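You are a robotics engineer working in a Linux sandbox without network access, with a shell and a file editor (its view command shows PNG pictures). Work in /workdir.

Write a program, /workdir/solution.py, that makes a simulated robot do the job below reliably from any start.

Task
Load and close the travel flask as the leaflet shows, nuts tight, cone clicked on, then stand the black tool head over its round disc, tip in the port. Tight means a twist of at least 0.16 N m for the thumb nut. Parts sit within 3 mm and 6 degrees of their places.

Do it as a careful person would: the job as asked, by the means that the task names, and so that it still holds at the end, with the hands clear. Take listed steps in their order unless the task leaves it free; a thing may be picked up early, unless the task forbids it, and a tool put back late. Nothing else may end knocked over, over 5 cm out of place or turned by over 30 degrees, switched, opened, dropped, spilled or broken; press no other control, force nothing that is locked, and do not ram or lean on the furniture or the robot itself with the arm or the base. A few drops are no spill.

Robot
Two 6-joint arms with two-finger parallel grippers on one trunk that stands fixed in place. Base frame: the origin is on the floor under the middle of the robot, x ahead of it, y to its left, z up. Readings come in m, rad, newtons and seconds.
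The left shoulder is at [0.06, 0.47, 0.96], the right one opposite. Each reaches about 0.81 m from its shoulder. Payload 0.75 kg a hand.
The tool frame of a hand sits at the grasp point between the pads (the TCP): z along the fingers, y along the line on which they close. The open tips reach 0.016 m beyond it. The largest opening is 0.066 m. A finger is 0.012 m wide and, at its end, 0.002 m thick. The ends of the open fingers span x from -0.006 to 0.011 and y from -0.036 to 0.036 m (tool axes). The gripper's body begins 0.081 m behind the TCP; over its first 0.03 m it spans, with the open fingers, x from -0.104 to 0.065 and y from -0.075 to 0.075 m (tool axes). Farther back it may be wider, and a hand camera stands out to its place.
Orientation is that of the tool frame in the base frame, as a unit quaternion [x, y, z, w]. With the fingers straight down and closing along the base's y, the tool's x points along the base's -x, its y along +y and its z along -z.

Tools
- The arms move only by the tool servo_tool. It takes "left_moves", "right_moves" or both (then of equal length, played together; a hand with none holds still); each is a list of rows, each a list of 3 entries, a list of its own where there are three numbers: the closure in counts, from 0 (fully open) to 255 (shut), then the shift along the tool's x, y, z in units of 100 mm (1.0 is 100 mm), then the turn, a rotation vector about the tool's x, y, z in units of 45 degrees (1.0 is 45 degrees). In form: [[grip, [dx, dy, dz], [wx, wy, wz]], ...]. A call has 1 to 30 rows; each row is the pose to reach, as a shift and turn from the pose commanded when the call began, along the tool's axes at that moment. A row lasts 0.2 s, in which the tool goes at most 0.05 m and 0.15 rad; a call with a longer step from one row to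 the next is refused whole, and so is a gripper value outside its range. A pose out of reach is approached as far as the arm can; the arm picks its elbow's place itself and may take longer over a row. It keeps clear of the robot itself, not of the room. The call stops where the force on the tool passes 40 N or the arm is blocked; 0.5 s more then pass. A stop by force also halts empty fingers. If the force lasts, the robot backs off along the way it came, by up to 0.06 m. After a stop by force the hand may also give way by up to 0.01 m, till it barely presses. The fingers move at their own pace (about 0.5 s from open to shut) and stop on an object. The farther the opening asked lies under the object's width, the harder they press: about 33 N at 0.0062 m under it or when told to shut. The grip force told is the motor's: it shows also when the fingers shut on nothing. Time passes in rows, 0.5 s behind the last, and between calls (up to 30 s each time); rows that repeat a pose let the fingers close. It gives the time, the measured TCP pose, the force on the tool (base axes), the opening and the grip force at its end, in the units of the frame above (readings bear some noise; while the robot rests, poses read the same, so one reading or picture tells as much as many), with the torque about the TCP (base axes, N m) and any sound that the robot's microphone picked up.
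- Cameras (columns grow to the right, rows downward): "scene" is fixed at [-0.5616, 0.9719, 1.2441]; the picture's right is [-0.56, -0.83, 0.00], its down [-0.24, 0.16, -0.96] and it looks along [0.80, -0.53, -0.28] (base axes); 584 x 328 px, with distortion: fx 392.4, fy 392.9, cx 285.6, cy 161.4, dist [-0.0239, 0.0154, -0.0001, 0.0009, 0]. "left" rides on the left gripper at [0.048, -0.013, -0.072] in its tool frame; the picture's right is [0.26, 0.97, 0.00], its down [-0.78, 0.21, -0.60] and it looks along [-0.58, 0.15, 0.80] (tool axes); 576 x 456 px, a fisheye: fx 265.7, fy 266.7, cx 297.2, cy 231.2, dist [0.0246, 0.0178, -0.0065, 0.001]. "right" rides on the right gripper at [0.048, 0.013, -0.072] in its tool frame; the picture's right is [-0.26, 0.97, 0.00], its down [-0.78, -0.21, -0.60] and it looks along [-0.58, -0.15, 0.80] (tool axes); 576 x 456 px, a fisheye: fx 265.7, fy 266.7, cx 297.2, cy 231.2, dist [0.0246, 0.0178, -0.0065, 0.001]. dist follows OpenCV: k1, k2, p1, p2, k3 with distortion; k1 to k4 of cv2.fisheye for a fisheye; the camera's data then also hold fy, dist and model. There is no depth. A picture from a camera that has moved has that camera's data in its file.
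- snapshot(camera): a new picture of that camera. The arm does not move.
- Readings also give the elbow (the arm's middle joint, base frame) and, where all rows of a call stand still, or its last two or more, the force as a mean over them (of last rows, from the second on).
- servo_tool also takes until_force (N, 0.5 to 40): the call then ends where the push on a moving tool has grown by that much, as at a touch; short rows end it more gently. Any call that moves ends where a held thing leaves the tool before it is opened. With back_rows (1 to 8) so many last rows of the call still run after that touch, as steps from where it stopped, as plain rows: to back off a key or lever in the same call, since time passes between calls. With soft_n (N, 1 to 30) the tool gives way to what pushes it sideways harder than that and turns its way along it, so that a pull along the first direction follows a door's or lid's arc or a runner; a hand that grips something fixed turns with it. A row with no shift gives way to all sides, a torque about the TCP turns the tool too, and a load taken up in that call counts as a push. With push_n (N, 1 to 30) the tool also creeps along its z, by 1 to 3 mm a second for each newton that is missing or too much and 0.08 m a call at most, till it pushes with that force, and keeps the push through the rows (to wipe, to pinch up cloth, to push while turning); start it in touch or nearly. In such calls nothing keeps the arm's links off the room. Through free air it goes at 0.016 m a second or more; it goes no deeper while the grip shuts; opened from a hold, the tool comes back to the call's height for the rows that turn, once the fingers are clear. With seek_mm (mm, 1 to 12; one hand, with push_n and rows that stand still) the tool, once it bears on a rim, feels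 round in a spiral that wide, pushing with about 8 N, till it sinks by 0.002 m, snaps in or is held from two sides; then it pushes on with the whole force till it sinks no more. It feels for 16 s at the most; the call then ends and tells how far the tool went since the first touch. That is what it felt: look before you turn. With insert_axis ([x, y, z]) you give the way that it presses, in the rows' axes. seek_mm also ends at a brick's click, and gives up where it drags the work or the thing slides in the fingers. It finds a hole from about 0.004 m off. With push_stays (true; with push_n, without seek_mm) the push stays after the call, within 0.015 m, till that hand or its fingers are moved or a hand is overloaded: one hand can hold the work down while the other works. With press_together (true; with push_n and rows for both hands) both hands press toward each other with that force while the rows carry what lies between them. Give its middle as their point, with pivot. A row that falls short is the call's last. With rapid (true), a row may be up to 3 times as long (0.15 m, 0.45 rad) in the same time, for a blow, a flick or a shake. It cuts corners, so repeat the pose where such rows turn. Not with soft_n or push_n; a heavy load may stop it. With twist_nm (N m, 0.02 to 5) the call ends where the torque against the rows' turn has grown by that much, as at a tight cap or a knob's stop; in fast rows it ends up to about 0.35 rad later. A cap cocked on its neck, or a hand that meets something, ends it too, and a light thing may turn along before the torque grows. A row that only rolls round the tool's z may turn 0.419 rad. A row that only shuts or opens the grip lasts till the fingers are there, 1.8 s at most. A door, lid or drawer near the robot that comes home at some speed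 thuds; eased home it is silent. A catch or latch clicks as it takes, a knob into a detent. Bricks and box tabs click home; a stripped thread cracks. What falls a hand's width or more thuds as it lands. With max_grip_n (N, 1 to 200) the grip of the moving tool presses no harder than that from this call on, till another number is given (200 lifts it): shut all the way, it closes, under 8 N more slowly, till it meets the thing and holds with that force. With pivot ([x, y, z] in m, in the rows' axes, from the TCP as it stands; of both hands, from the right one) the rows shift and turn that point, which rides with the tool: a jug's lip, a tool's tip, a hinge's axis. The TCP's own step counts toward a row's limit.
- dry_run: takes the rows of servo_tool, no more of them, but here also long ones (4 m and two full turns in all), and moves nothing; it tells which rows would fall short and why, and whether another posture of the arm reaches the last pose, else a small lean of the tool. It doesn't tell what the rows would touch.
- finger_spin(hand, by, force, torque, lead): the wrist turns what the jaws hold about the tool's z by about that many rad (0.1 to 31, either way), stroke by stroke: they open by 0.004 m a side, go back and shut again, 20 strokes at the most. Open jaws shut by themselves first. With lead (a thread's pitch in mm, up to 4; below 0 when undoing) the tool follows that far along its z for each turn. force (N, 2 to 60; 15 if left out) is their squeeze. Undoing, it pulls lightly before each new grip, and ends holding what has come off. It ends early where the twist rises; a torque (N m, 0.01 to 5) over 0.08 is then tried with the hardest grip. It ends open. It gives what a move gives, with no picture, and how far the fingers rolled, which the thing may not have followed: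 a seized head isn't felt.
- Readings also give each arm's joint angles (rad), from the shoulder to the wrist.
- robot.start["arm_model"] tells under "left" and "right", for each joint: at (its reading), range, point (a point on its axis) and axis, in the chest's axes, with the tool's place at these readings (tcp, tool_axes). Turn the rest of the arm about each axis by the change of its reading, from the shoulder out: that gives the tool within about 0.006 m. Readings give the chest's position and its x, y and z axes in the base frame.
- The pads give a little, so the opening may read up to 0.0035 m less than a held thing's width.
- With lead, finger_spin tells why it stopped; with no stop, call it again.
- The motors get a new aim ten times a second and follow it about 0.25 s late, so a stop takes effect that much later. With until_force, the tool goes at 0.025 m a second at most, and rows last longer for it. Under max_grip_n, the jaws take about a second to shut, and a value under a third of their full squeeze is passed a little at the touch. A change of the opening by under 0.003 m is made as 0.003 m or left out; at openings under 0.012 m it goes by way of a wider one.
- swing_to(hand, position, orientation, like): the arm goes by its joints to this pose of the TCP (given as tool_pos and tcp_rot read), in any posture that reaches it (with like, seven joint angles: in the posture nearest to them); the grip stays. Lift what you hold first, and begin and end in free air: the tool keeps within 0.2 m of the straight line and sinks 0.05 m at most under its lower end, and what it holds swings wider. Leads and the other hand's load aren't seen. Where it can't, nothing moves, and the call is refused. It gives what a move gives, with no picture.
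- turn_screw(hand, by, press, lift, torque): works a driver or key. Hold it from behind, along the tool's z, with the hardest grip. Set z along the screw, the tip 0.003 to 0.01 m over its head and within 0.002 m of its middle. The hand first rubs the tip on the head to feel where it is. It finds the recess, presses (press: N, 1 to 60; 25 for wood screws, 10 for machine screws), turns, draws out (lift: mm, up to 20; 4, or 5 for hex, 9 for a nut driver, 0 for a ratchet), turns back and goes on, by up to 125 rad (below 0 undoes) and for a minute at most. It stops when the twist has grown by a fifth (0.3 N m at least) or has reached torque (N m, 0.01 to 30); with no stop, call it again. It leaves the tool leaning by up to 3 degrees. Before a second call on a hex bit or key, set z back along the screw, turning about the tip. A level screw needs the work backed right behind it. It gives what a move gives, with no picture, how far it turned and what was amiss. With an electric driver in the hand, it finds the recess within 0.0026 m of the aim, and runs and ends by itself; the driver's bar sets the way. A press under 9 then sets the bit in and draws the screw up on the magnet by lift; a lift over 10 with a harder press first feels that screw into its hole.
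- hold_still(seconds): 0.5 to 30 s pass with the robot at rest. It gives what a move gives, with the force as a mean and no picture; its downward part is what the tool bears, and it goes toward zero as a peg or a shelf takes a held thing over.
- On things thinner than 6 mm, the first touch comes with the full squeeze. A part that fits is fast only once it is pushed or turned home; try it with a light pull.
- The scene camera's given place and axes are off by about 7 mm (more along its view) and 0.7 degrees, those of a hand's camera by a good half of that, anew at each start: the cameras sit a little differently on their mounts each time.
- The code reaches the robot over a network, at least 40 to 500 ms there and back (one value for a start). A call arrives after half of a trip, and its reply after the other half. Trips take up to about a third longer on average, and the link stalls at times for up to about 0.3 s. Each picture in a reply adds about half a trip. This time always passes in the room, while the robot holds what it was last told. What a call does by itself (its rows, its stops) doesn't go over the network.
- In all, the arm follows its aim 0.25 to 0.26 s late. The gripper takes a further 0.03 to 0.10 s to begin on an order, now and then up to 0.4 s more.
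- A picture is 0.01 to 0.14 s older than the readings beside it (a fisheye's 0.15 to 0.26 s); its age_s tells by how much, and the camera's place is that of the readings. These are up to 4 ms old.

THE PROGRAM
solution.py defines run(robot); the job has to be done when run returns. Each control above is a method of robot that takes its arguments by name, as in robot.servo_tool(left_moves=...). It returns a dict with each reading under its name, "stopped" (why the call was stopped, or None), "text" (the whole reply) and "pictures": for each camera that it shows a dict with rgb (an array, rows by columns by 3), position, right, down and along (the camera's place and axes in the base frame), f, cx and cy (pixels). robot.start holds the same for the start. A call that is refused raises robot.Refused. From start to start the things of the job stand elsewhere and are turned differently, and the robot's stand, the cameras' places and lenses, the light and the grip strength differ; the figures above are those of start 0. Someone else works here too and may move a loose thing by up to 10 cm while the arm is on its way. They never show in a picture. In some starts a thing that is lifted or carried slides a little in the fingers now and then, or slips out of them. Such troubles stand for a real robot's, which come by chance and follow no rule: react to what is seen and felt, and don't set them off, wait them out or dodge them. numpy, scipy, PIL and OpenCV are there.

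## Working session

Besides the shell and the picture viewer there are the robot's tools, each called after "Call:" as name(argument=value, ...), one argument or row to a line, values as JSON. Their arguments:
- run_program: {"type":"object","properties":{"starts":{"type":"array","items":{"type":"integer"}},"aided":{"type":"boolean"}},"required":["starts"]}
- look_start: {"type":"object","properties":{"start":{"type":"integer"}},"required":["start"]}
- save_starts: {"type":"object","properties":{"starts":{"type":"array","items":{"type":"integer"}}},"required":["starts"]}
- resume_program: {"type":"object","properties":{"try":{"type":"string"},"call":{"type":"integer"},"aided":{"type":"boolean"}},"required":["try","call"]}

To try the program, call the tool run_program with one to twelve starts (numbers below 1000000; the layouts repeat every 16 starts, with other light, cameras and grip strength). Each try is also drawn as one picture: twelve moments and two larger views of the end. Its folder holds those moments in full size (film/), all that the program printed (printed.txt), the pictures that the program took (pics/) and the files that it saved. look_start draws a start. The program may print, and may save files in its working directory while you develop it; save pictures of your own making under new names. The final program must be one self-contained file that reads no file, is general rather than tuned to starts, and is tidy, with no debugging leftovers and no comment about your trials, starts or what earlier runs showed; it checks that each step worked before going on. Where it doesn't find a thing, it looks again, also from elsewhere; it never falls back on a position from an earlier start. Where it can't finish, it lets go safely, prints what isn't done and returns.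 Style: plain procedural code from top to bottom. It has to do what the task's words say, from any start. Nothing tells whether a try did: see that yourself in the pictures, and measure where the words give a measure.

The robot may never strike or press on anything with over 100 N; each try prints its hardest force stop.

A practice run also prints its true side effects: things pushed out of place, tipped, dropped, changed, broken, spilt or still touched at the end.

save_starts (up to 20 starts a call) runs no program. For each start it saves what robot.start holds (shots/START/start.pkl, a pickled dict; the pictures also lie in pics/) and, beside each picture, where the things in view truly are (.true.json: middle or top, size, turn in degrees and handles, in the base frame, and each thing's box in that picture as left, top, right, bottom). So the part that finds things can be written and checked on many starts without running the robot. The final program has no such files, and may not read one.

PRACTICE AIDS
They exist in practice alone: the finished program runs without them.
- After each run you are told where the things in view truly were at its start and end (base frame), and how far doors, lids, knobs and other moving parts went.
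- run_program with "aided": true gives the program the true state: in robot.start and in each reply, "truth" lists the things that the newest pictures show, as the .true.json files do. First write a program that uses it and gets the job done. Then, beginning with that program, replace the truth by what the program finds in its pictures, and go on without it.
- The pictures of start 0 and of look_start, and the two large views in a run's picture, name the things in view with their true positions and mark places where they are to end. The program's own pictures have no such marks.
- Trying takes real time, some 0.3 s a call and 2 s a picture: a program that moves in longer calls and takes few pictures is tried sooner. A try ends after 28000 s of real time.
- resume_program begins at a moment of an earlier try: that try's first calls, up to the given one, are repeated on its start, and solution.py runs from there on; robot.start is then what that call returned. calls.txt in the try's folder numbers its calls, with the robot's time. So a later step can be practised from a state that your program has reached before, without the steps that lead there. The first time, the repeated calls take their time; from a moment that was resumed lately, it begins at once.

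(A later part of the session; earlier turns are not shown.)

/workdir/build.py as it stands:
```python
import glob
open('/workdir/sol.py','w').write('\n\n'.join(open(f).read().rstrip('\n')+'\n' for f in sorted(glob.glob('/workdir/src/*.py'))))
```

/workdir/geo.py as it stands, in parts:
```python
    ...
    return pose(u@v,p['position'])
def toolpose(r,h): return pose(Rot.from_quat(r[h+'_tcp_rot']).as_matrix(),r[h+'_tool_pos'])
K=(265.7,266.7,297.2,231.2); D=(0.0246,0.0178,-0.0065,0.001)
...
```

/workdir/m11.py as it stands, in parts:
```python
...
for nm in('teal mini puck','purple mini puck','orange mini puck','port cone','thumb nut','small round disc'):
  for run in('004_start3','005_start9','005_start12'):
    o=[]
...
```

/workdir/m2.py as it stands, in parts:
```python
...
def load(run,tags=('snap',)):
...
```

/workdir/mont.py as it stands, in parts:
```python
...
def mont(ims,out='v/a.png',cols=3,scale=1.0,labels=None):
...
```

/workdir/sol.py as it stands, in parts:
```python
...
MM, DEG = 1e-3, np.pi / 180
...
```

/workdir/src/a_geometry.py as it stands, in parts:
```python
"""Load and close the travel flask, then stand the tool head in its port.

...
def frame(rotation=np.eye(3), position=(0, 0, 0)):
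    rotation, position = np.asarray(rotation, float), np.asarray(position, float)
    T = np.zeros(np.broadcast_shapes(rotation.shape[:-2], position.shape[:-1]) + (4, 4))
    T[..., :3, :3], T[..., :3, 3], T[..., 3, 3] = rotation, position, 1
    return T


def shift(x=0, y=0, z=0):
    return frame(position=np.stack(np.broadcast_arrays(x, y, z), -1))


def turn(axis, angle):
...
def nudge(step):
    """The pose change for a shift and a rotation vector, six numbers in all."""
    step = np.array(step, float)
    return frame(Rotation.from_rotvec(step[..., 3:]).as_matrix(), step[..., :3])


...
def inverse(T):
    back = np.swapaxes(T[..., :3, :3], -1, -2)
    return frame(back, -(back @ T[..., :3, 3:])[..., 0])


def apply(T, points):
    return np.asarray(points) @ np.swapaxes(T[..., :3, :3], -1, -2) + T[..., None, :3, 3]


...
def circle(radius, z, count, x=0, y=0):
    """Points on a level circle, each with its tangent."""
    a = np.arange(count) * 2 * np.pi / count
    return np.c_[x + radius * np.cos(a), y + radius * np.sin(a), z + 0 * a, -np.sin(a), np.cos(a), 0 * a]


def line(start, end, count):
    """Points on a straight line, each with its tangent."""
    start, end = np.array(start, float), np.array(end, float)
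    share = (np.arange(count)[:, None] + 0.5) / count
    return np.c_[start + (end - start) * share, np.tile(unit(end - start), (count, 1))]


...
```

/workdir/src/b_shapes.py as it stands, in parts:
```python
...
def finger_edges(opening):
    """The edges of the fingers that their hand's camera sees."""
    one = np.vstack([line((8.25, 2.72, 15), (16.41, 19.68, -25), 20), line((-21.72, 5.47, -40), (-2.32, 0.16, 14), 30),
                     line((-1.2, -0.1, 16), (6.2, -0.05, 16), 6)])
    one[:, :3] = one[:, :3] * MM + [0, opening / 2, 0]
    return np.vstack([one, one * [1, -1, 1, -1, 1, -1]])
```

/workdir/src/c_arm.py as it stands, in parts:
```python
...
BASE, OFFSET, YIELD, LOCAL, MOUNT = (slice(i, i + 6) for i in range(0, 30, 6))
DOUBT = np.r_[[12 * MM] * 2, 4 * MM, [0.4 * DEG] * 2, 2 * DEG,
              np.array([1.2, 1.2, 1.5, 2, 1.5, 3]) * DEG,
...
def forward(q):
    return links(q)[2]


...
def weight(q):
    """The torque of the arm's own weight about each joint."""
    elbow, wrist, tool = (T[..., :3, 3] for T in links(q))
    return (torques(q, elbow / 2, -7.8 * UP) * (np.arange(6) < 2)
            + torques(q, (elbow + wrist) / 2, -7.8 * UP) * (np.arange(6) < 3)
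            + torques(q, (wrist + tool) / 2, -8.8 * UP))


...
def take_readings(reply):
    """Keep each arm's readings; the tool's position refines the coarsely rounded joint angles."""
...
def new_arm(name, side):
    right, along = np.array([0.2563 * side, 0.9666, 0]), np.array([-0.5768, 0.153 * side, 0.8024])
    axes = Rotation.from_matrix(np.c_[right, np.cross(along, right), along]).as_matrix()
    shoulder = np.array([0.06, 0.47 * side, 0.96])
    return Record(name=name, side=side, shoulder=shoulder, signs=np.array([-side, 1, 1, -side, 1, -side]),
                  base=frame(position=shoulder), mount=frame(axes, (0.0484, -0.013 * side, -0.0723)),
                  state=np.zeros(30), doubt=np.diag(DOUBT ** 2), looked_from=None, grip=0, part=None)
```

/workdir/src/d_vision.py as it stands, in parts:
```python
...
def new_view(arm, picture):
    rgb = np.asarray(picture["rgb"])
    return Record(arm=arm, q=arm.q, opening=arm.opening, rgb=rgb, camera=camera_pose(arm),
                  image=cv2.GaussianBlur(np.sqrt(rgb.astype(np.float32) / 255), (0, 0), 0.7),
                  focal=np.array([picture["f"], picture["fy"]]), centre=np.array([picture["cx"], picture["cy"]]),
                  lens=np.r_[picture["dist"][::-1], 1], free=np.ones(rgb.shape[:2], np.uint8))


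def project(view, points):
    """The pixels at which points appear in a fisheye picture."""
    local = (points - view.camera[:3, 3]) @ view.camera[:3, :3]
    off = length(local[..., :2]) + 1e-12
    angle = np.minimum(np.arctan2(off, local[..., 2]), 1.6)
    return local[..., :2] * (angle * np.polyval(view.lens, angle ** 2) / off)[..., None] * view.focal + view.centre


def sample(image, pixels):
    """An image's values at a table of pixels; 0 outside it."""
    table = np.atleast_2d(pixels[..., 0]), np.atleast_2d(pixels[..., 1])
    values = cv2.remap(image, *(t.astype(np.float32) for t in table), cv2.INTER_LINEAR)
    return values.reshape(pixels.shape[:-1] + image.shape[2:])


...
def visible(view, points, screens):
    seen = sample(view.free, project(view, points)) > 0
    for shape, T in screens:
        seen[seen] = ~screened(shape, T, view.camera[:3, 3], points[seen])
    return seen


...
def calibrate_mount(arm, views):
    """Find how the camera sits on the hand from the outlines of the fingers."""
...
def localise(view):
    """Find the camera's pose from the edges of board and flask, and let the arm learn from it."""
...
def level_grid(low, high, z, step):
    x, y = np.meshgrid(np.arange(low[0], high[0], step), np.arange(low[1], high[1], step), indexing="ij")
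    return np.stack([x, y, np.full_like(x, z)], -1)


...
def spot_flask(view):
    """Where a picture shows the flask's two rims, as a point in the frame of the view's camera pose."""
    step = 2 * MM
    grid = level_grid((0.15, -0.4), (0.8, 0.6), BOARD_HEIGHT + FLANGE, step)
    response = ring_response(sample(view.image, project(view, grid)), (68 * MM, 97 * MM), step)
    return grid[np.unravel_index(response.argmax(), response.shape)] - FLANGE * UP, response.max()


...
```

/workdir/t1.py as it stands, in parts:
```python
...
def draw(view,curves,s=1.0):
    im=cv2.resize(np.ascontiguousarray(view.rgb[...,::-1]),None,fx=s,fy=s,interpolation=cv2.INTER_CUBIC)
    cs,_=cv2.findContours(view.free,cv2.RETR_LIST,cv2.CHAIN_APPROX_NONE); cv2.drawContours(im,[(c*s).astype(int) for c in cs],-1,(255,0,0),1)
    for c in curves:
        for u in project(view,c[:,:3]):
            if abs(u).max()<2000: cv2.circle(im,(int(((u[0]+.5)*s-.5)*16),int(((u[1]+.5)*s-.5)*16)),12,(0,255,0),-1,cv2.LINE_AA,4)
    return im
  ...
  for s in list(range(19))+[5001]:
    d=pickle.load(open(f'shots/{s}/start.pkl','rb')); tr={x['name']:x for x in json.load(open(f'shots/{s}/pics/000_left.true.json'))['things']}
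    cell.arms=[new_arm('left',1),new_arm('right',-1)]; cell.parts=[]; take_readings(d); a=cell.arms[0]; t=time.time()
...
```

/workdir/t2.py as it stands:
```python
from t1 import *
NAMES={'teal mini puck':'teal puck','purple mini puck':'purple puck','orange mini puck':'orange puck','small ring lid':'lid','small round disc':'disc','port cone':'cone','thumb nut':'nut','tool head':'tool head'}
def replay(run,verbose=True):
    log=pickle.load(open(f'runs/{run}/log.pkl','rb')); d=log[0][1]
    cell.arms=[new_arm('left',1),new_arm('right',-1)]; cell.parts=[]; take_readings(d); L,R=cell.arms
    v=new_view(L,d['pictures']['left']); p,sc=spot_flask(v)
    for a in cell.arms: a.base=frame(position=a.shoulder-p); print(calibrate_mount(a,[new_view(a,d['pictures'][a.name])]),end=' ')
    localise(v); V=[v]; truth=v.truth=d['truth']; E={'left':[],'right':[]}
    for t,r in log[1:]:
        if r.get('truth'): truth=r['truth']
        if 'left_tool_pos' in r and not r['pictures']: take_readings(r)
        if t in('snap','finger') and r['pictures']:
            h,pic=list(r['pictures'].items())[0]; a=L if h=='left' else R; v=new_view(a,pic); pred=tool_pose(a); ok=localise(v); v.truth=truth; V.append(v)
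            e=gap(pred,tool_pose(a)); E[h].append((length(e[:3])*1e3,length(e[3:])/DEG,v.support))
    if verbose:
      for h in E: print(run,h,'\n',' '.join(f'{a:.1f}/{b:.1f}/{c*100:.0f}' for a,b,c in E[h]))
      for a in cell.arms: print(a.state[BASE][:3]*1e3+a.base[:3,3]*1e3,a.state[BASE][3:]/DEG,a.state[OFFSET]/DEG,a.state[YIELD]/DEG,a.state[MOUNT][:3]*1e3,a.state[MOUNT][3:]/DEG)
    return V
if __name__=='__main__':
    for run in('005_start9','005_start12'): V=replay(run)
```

```bash
cd /workdir && export OMP_NUM_THREADS=1 && cat > t3.py <<'E'
from t2 import *
from scipy.optimize import least_squares
for run in('005_start9','005_start12'):
    V=replay(run,False); F=np.r_[[t for t in V[0].truth if t['name']=='travel flask'][0]['centre'][:2],.808]
    log=pickle.load(open(f'runs/{run}/log.pkl','rb'))
    for t,r in log[150:400:60]:
        if 'left_tool_pos' in r:
            take_readings(r)
            for a in cell.arms: print(a.name,gap(forward(a.q),frame(Rotation.from_quat(r[a.name+'_tcp_rot']).as_matrix(),r[a.name+'_tool_pos']-a.shoulder))*1e3,end=' ')
            print()
    for a in cell.arms:
        W=[v for v in V if v.arm is a][1:41]; Q=np.array([v.q for v in W]); C=np.array([v.camera for v in W]); a.base=frame(position=a.shoulder-F)
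        def res(x,mode):
            s=np.zeros(30); s[:18]=x[:18]; s[MOUNT]=x[18:24]; e=x[24:]
            q=Q+s[OFFSET]+s[YIELD]*weight(Q)+(mode>=2)*e[3:9]*(Q-Q.mean(0))+(mode>=3)*(e[9:15]*np.sin(2*Q)+e[15:21]*np.cos(2*Q)); q=q.T; e=e*(mode>=1)
            T=a.base@nudge(s[BASE])@turn(Z,q[0])@shift(e[2])@turn(Y,q[1])@shift(ELBOW_OFFSET,0,.3+e[0])@turn(Y,q[2])@shift(z=.3+e[1])@turn(Z,q[3])@turn(Y,q[4])@turn(Z,q[5])@shift(z=HAND)@a.mount@nudge(s[MOUNT])
            return np.r_[(gap(T,C)*[1e3,1e3,1e3,300,300,300]).ravel(),x[:18]/DOUBT[:18]*.5,x[18:24]/DOUBT[MOUNT]*.5,x[24:27]/.005,x[27:]/.02]
        for mode in range(4):
            s=least_squares(res,np.zeros(45),args=(mode,),loss='soft_l1',x_scale=.01); r=s.fun[:-45].reshape(-1,6); x=s.x
            print(a.name,mode,r.std(0),'base',x[:3]*1e3,'mnt',x[18:21]*1e3,'len',x[24:27]*1e3,'gain',x[27:33]*100)
        print('finger',a.state[MOUNT][:3]*1e3)
E
python3 t3.py
```

```text
True True left [-0.1   0.    0.06 -0.02  0.3   0.29] right [-0.01  0.05  0.   -0.48 -1.52  0.87] 
left 0 [0.45 0.39 0.3  0.33 0.48 0.35] base [1.84 0.97 6.72] mnt [ 1.69 -1.13 -4.43] len [0. 0. 0.] gain [0. 0. 0. 0. 0. 0.]
left 1 [0.45 0.38 0.3  0.32 0.48 0.35] base [2.   0.87 6.66] mnt [ 1.69 -1.12 -4.44] len [ 0.09  0.09 -0.47] gain [0. 0. 0. 0. 0. 0.]
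left 2 [0.45 0.38 0.3  0.32 0.49 0.33] base [1.72 1.17 6.4 ] mnt [ 1.7  -1.14 -4.44] len [ 0.61  0.47 -0.62] gain [-0.11 -0.13 -0.17  0.06 -0.14 -0.04]
left 3 [0.41 0.37 0.31 0.32 0.46 0.31] base [1.8  1.18 6.02] mnt [ 1.73 -1.11 -4.52] len [ 0.7   0.33 -0.54] gain [-0.54 -0.02 -0.05 -0.05 -0.13  0.03]
finger [ 1.75 -0.32 -5.63]
right 0 [0.67 0.44 0.51 0.36 0.46 0.49] base [-6.55  1.45 10.32] mnt [-0.93  1.3   3.6 ] len [0. 0. 0.] gain [0. 0. 0. 0. 0. 0.]
right 1 [0.63 0.44 0.47 0.36 0.47 0.5 ] base [-6.89  1.17 10.3 ] mnt [-0.95  1.22  3.74] len [ 0.61  1.79 -2.23] gain [0. 0. 0. 0. 0. 0.]
right 2 [0.58 0.44 0.46 0.36 0.47 0.46] base [-6.1   2.2  11.48] mnt [-0.98  1.24  3.74] len [-1.56 -0.14 -0.62] gain [0.22 0.33 0.82 0.1  0.54 0.07]
right 3 [0.51 0.45 0.45 0.37 0.46 0.42] base [-6.23  1.79 11.41] mnt [-0.98  1.11  3.87] len [-0.79  0.36 -1.34] gain [ 0.05  0.1   0.8  -0.02  0.78  0.12]
finger [-3.5   0.9   7.16]
True True left [-0.   -0.07 -0.02  0.46 -0.12  0.19] right [ 0.01 -0.04  0.05 -0.04 -0.8   1.68] 
left 0 [0.37 0.32 0.26 0.26 0.42 0.36] base [-0.77  1.35  2.87] mnt [ 2.17  0.04 -7.98] len [0. 0. 0.] gain [0. 0. 0. 0. 0. 0.]
left 1 [0.31 0.31 0.25 0.26 0.41 0.36] base [-0.03  0.51  3.9 ] mnt [ 2.19  0.12 -8.08] len [-0.37  0.06 -1.59] gain [0. 0. 0. 0. 0. 0.]
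left 2 [0.31 0.31 0.25 0.26 0.42 0.35] base [-0.31  0.87  3.6 ] mnt [ 2.19  0.11 -8.08] len [-0.03  0.32 -1.51] gain [-0.11 -0.04 -0.12 -0.12 -0.11 -0.01]
left 3 [0.29 0.29 0.24 0.27 0.41 0.35] base [-0.26  0.99  3.59] mnt [ 2.19  0.2  -8.23] len [-0.03  0.38 -1.63] gain [-0.05  0.2  -0.46  0.    0.05  0.04]
finger [ 2.31 -0.13 -7.96]
right 0 [0.63 0.55 0.54 0.46 0.56 0.42] base [-3.84 -1.89 13.17] mnt [-0.92 -0.02  1.21] len [0. 0. 0.] gain [0. 0. 0. 0. 0. 0.]
right 1 [0.54 0.61 0.51 0.44 0.58 0.4 ] base [-4.57 -3.02 12.22] mnt [-0.88 -0.22  1.55] len [1.17 0.24 0.73] gain [0. 0. 0. 0. 0. 0.]
right 2 [0.53 0.6  0.5  0.44 0.54 0.43] base [-5.24 -3.88 12.2 ] mnt [-0.88 -0.18  1.49] len [1.43 0.26 1.59] gain [-0.34 -0.6  -0.03 -0.39  0.09 -0.03]
right 3 [0.55 0.59 0.5  0.44 0.52 0.35] base [-5.38 -3.93 11.71] mnt [-0.83 -0.12  1.41] len [1.61 0.81 1.33] gain [ 0.09 -0.5   0.29 -0.02  0.14 -0.  ]
finger [-2.34  1.03  2.98]
```

```bash
cd /workdir && export OMP_NUM_THREADS=1 && cat > t4.py <<'E'
from t2 import *
ims=[]
for run in('005_start9','005_start12'):
    V=replay(run,False); d=pickle.load(open(f'runs/{run}/log.pkl','rb'))[0][1]
    for h,sd in(('left',1),('right',-1)):
        W=[v for v in V if v.arm.name==h]
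        for nm,sel in(('f0',W[-10:-9]),('f0-3',W[-10:-6]),('f0,3',W[-10:-6:3]),('many',W[1:12]),('start',None)):
            a=new_arm(h,sd); a.q=W[0].q; a.opening=.066
            vs=[Record(**{**vars(v),'free':np.ones_like(v.free)}) for v in sel] if sel else [new_view(a,d['pictures'][h])]
            ok=calibrate_mount(a,vs); print(run,h,nm,ok,a.state[MOUNT][:3]*1e3,a.state[MOUNT][3:]/DEG,np.sqrt(np.diag(a.doubt))[MOUNT][:3]*1e3)
            if h=='right' and nm in('f0','start'): v=vs[0]; v.camera=a.mount@nudge(a.state[MOUNT]); ims.append(draw(v,[finger_edges(v.opening)],1.3))
mont(ims,cols=2)
E
python3 t4.py
```

```text
True True 005_start9 left f0 True [ 1.77 -0.31 -5.64] [ 0.16  0.21 -0.06] [0.22 0.16 0.11]
005_start9 left f0-3 True [ 1.66 -0.22 -5.7 ] [ 0.22  0.28 -0.05] [0.12 0.09 0.07]
005_start9 left f0,3 True [ 1.8  -0.26 -5.62] [ 0.2   0.2  -0.05] [0.15 0.12 0.1 ]
005_start9 left many True [ 1.51 -0.21 -5.63] [ 0.23  0.38 -0.03] [0.08 0.06 0.04]
005_start9 left start True [ 1.71 -0.35 -5.82] [ 0.12  0.28 -0.  ] [0.22 0.16 0.12]
005_start9 right f0 True [ 0.04  2.63 -0.69] [-0.01  0.09  0.46] [0.2  0.16 0.11]
005_start9 right f0-3 True [-0.05  2.7  -0.78] [0.04 0.15 0.5 ] [0.09 0.08 0.06]
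005_start9 right f0,3 True [-0.05  2.66 -0.67] [0.04 0.14 0.48] [0.12 0.12 0.09]
005_start9 right many True [ 0.    2.6  -0.67] [-0.02  0.11  0.48] [0.07 0.06 0.03]
005_start9 right start True [-3.36  0.74  7.17] [ 0.07  0.61 -0.42] [0.22 0.17 0.1 ]
True True 005_start12 left f0 True [ 2.31  0.13 -8.01] [-0.3   0.02  0.19] [0.24 0.18 0.12]
005_start12 left f0-3 True [ 2.2  0.  -7.9] [-0.34  0.07  0.16] [0.11 0.09 0.07]
005_start12 left f0,3 True [ 2.24  0.06 -7.99] [-0.31  0.05  0.16] [0.15 0.13 0.1 ]
005_start12 left many True [ 2.03 -0.16 -7.91] [-0.44  0.17  0.18] [0.08 0.06 0.04]
005_start12 left start True [ 2.22  0.02 -8.16] [-0.37  0.08  0.19] [0.23 0.16 0.12]
005_start12 right f0 True [-0.27  1.81 -3.7 ] [0.01 0.07 0.03] [0.22 0.17 0.11]
005_start12 right f0-3 True [-0.35  1.85 -3.5 ] [0.07 0.11 0.03] [0.1  0.09 0.07]
005_start12 right f0,3 True [-0.36  1.87 -3.65] [0.07 0.11 0.03] [0.13 0.12 0.09]
005_start12 right many True [-0.38  1.78 -3.82] [-0.04  0.09  0.01] [0.07 0.06 0.04]
005_start12 right start True [-2.02  0.72  3.02] [-0.04 -0.04 -0.08] [0.32 0.25 0.14]
```

```bash
cd /workdir && export OMP_NUM_THREADS=1 && python3 - <<'E'
import re
s=open('t2.py').read()
s=s.replace("print(calibrate_mount(a,[new_view(a,d['pictures'][a.name])]),end=' ')","calibrate_mount(a,fingerviews(a,log))")
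s=s.replace("def replay(","""def fingerviews(a,log):
    W=[]
    for k,(t,r) in enumerate(log):
        if t in('snap','finger') and a.name in r['pictures']: v=new_view(a,r['pictures'][a.name]); v.opening=log[k-1][1][a.name+'_width']; W.append((t,v))
    return [v for t,v in W if t=='finger'][:4:3] or [v for t,v in W][:8]
def replay(""")
open('t2.py','w').write(s)
s=open('src/c_arm.py').read()
s=s.replace("DOUBT = np.r_[[12 * MM] * 2, 4 * MM,","DOUBT = np.r_[[12 * MM] * 2, 6 * MM,")
open('src/c_arm.py','w').write(s)
E
python3 build.py; python3 t2.py
```

```text
005_start9 left 
 1.0/0.2/88 0.3/0.1/68 0.4/0.1/76 0.3/0.1/79 0.9/0.2/83 0.4/0.1/82 0.4/0.2/80 0.2/0.1/80 0.8/0.1/68 0.5/0.1/80 1.1/0.1/76 0.2/0.1/78 0.9/0.2/70 0.6/0.1/78 0.9/0.2/80 0.2/0.1/82 0.6/0.1/77 0.8/0.1/81 0.1/0.1/78 0.1/0.0/81 0.5/0.2/73 0.9/0.2/74 1.2/0.3/76 0.4/0.0/80 1.0/0.4/72 0.9/0.2/78 0.7/0.1/79 0.4/0.1/78 1.0/0.2/70 0.4/0.2/77 0.8/0.3/80 0.1/0.1/82 1.8/0.4/71 1.1/0.2/73 0.4/0.2/77 0.2/0.0/78 0.6/0.2/77 0.3/0.2/85 0.5/0.1/88 0.2/0.0/89 1.9/0.2/75 0.1/0.0/70 0.1/0.0/68 0.3/0.1/68 0.0/0.0/78 0.1/0.0/79 0.2/0.1/79 0.1/0.0/77 0.1/0.0/69 0.1/0.0/73
005_start9 right 
 8.0/2.0/72 1.8/0.2/78 1.7/0.2/77 0.4/0.2/79 0.5/0.2/76 1.7/0.1/71 0.7/0.2/75 0.4/0.1/74 0.6/0.4/79 0.5/0.3/76 1.0/0.2/73 0.1/0.0/74 0.3/0.3/69 0.2/0.2/75 0.6/0.1/76 0.2/0.0/75 0.5/0.2/81 0.5/0.2/74 0.8/0.1/77 0.2/0.1/77 0.1/0.2/69 0.6/0.3/80 0.7/0.2/73 0.3/0.0/72 0.8/0.1/78 1.3/0.3/72 1.5/0.2/78 0.3/0.1/79 0.4/0.1/72 0.3/0.1/72 0.5/0.1/76 0.1/0.0/77 0.4/0.1/72 0.9/0.2/74 0.9/0.2/82 0.3/0.1/86 0.7/0.2/75 0.5/0.2/74 0.2/0.1/76 0.1/0.0/78 0.6/0.2/71 0.2/0.1/67 0.2/0.1/69 0.1/0.0/71 0.3/0.1/72 0.2/0.0/78 0.1/0.0/74 0.2/0.1/73 0.3/0.0/72 0.2/0.1/69
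[-353.35  290.71  155.85] [ 0.04 -0.27  0.35] [ 0.1   0.14  0.6  -1.24  0.    1.47] [ 0.   -0.   -0.05  0.08  0.18  0.  ] [ 1.71 -0.29 -5.59] [ 0.19  0.26 -0.05]
[-358.85 -648.58  159.09] [-0.13  0.45  0.54] [ 0.21  0.18 -0.03 -2.16 -1.18  1.87] [ 0.   -0.01 -0.04  0.11  0.02  0.  ] [-0.02  2.64 -0.66] [0.02 0.13 0.49]
005_start12 left 
 1.3/0.3/86 0.9/0.3/67 0.7/0.2/76 0.4/0.1/74 0.6/0.3/76 0.7/0.2/82 0.5/0.1/79 0.2/0.1/80 0.6/0.2/68 0.9/0.3/77 0.5/0.2/76 0.3/0.2/79 0.8/0.2/76 1.0/0.2/77 0.7/0.1/66 0.1/0.0/67 1.2/0.1/72 1.3/0.1/79 1.0/0.3/69 0.2/0.1/67 0.7/0.3/72 0.8/0.2/75 0.5/0.1/78 0.4/0.1/80 0.3/0.1/69 0.6/0.1/70 0.6/0.1/84 0.3/0.1/85 0.7/0.2/74 0.9/0.2/71 0.9/0.2/81 0.2/0.1/80 0.6/0.2/73 0.6/0.1/73 0.3/0.1/74 0.2/0.1/76 0.6/0.1/75 0.5/0.2/73 1.2/0.1/80 0.2/0.1/79 1.6/0.2/94 0.1/0.0/96 0.3/0.0/92 0.1/0.0/95 0.1/0.0/95 0.3/0.0/95 0.2/0.0/95 0.1/0.0/96 0.1/0.0/96 0.1/0.0/96
005_start12 right 
 7.3/0.8/88 5.2/1.0/75 1.7/0.3/76 0.6/0.1/72 0.6/0.2/80 0.5/0.4/76 0.9/0.0/72 0.4/0.1/69 0.3/0.2/75 0.8/0.1/75 0.7/0.2/85 0.2/0.1/88 1.7/0.4/71 0.5/0.2/83 0.4/0.1/83 0.1/0.0/93 0.7/0.1/71 0.8/0.1/66 1.2/0.1/78 0.1/0.1/78 0.2/0.1/77 0.2/0.2/82 0.4/0.2/82 0.1/0.0/83 0.4/0.3/74 1.6/0.2/68 1.4/0.2/78 0.2/0.0/77 0.8/0.2/71 1.0/0.1/69 1.2/0.1/66 0.5/0.1/67 1.0/0.1/84 1.1/0.1/70 1.5/0.1/88 0.3/0.1/85 1.0/0.1/75 0.6/0.2/70 0.9/0.3/76 0.1/0.0/76 0.8/0.3/63 0.3/0.1/66 0.2/0.0/64 0.1/0.0/65 0.1/0.1/68 0.4/0.1/70 0.3/0.0/76 0.1/0.1/71 0.1/0.1/61 0.1/0.1/61
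[-355.7   391.09  154.47] [0.04 0.42 0.69] [ 0.28 -0.4   0.17 -2.44  0.14 -1.71] [ 0.   -0.01 -0.08  0.24  0.23  0.  ] [ 2.25 -0.11 -7.97] [-0.43  0.04  0.14]
[-358.57 -551.9   160.91] [ 0.04 -0.05 -0.3 ] [-0.12  1.44 -0.45  1.11 -0.21 -0.22] [ 0.   -0.03 -0.09  0.14  0.28  0.  ] [-0.43  1.79 -3.65] [0.01 0.16 0.04]
```

```bash
cd /workdir && export OMP_NUM_THREADS=1 && cat > t5.py <<'E'
from t2 import *
SH={'teal puck':PUCK,'purple puck':PUCK,'orange puck':PUCK,'lid':LID,'disc':DISC,'cone':CONE,'nut':NUT,'tool head':TOOL}
def truthposes(truth,F):
    o=[]
    for t in truth:
        if t['name'] in NAMES:
            n=NAMES[t['name']]; c=np.array(t['centre'])-F
            T=shift(*c)@(turn(X,-83.4*DEG) if n=='tool head' else np.eye(4))@inverse(SH[n].middle)
            o.append((n,T,t['tilt']))
    return o
def startview(s):
    d=pickle.load(open(f'shots/{s}/start.pkl','rb')); tr=json.load(open(f'shots/{s}/pics/000_left.true.json'))['things']
    cell.arms=[new_arm('left',1),new_arm('right',-1)]; cell.parts=[]; take_readings(d); a=cell.arms[0]
    v=new_view(a,d['pictures']['left']); p,sc=spot_flask(v); a.base=frame(position=a.shoulder-p); calibrate_mount(a,[v]); localise(v); v.truth=tr; v.F=np.r_[[t for t in tr if t['name']=='travel flask'][0]['centre'][:2],.808]; return v
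def allviews():
    G={}
    for run in('005_start9','005_start12','004_start3'):
        V=replay(run,False); F=np.r_[[t for t in V[0].truth if t['name']=='travel flask'][0]['centre'][:2],.808]
        for v in V: v.F=F
        G[run]=V
    for s in list(range(19))+[5001]: G[s]=[startview(s)]
    return G
if __name__=='__main__':
  G=allviews()
  for k,V in G.items():
   for h in('left','right'):
    acc={}
    for v in V:
        if v.arm.name!=h: continue
        P=truthposes(v.truth,v.F); scr=FIXTURES+[(SH[n],T) for n,T,t in P]
        g=level_grid(BOARD[0]+.01,BOARD[1]-.01,0,.015).reshape(-1,3); g=g[visible(v,g,scr)]
        if len(g)<20: continue
        b=np.median(sample(v.rgb,project(v,g)),0); acc.setdefault('board',[]).append(b[None])
        g=line((.13,-.35,-.008),(.13,.2,-.008),30)[:,:3]; g=g[visible(v,g,scr)]
        if len(g): acc.setdefault('bench',[]).append(sample(v.rgb,project(v,g))/b*[140,152,168])
        for n,T,t in P:
            if t>5 and n!='tool head': continue
            c={'lid':circle(.075,.012,30),'disc':circle(.04,.009,30),'cone':circle(.024,.012,30),'nut':circle(.008,.015,20),'tool head':TOOL.skin[(TOOL.skin[:,2]>.06)&(TOOL.skin[:,1]<-.008)]}.get(n,circle(.0235,.016,30))
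            g=apply(T,c[:,:3]); g=g[visible(v,g,scr)]
            if len(g): acc.setdefault(n,[]).append(sample(v.rgb,project(v,g))/b*[140,152,168])
    if not acc or (isinstance(k,int) and k>11): continue
    b=np.vstack(acc.pop('board')); print(k,h,'board',np.percentile(b,[5,95],axis=0).astype(int).ravel(),end=' ')
    for n,a in acc.items():
        hsv=cv2.cvtColor(np.vstack(a).astype(np.float32)[None],cv2.COLOR_RGB2HSV)[0]; p=np.percentile(hsv,[10,90],axis=0)
        print(f'{n[:4]} {p[0,0]:.0f}-{p[1,0]:.0f}/{p[0,1]*100:.0f}-{p[1,1]*100:.0f}/{p[0,2]:.0f}-{p[1,2]:.0f}',end=' ')
    print()
E
python3 t5.py
```

```text
005_start9 left board [101 102 106 149 151 156] benc 223-229/21-53/66-117 oran 16-31/19-72/159-232 teal 185-193/32-83/120-229 lid 147-203/1-4/229-328 disc 194-212/4-12/245-318 tool 220-239/6-44/42-121 nut 46-209/6-42/242-290 cone 218-260/6-16/35-69 purp 257-268/26-58/155-241 
005_start9 right board [136 147 157 164 178 190] benc 222-229/34-49/62-79 oran 24-63/7-77/147-240 teal 184-187/44-82/132-237 lid 201-235/4-7/217-263 disc 207-246/4-9/225-257 tool 217-241/6-44/38-84 nut 39-43/51-58/105-200 cone 218-242/8-18/52-72 purp 260-269/32-61/110-206 
005_start12 left board [104 111 119 163 173 185] benc 223-229/26-52/69-108 oran 18-35/14-67/155-211 teal 185-192/34-83/118-208 lid 141-218/2-6/224-279 disc 198-220/4-9/223-281 tool 220-234/8-43/46-104 nut 41-110/6-43/207-245 cone 216-251/6-19/42-73 purp 255-269/22-57/137-211 
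005_start12 right board [168 177 190 219 230 246] benc 223-230/32-47/62-85 oran 21-67/9-73/143-202 purp 255-271/23-59/112-188 teal 184-189/32-80/132-195 disc 207-216/5-7/176-219 tool 218-242/5-41/48-93 nut 41-200/6-54/88-211 cone 218-245/7-19/48-89 lid 209-216/5-7/178-219 
004_start3 left board [138 139 143 179 181 187] benc 214-230/20-52/61-132 oran 22-89/9-71/116-220 teal 186-221/26-88/88-236 lid 175-212/2-14/203-276 tool 222-243/5-43/46-92 nut 55-211/7-28/185-240 cone 219-256/6-18/43-75 disc 200-213/5-14/221-255 
004_start3 right board [ 61  64  77 144 148 154] benc 205-228/13-53/56-136 oran 27-223/27-45/99-214 teal 185-217/17-42/118-223 disc 199-227/10-50/37-231 tool 123-227/18-50/61-381 nut 208-216/18-30/141-216 lid 203-267/4-9/28-46 cone 214-218/11-28/180-291 
0 left board [138 149 160 138 149 160] benc 223-229/37-47/76-86 teal 185-192/35-88/124-261 lid 210-215/5-7/259-264 disc 207-217/5-6/251-259 tool 220-235/7-45/56-95 cone 217-239/9-21/47-72 
1 left board [181 192 201 181 192 201] benc 225-230/37-50/67-75 oran 29-71/11-53/168-200 lid 222-223/7-8/213-213 tool 222-231/7-40/48-87 nut 66-96/4-23/201-202 cone 219-235/10-16/47-77 
2 left board [113 117 121 113 117 121] benc 224-227/40-51/79-90 teal 183-192/44-96/91-302 disc 202-215/2-2/297-303 tool 218-255/4-41/61-117 nut 44-219/2-7/286-326 cone 218-231/12-15/42-53 
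3 left board [174 176 180 174 176 180] benc 225-231/37-49/73-77 oran 30-155/7-53/156-219 teal 186-195/33-76/139-236 lid 212-212/13-14/237-238 tool 222-237/5-42/52-87 nut 196-212/9-13/226-237 cone 220-250/7-14/46-83 
4 left board [152 171 191 152 171 191] benc 224-227/23-46/81-121 lid 167-178/4-5/222-225 disc 155-163/4-5/226-227 tool 217-230/6-40/65-104 nut 48-144/1-21/165-227 cone 214-239/8-23/46-76 
5 left board [188 196 201 188 196 201] benc 223-231/34-46/71-78 lid 219-222/11-11/212-213 disc 219-223/10-11/211-213 tool 218-241/5-39/48-91 cone 218-243/6-14/48-76 
6 left board [201 212 233 201 212 233] benc 223-230/36-50/66-75 oran 29-191/3-48/149-183 teal 182-189/9-69/124-183 lid 186-198/3-3/182-183 disc 184-192/3-3/182-183 tool 221-237/6-43/49-86 nut 113-191/2-3/182-183 cone 217-243/8-20/44-142 
7 left board [129 135 140 129 135 140] benc 225-227/32-47/78-89 teal 186-192/33-82/114-271 tool 218-253/5-37/62-101 nut 30-235/2-8/233-280 cone 215-253/8-19/39-57 
8 left board [136 141 140 136 141 140] benc 224-228/35-46/79-86 teal 186-196/35-89/101-259 disc 210-217/7-8/268-272 tool 215-247/3-38/64-101 cone 210-258/4-14/45-61 
9 left board [148 149 154 148 149 154] benc 225-229/34-44/65-68 oran 26-77/10-71/138-241 teal 185-188/50-93/113-256 lid 171-203/2-6/195-255 disc 206-210/13-13/274-278 tool 221-235/7-45/44-85 nut 198-210/9-14/263-278 cone 217-252/7-16/40-131 
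10 left board [125 125 121 125 125 121] benc 225-227/42-51/76-89 teal 186-193/48-80/172-271 lid 211-216/7-12/255-277 tool 216-252/5-43/67-112 
11 left board [163 167 171 163 167 171] benc 222-229/36-49/63-67 oran 27-37/19-64/167-208 teal 185-192/35-83/125-208 lid 173-207/3-10/218-243 tool 221-248/5-40/50-83 nut 65-75/22-28/223-231 cone 218-253/7-17/43-110 
```

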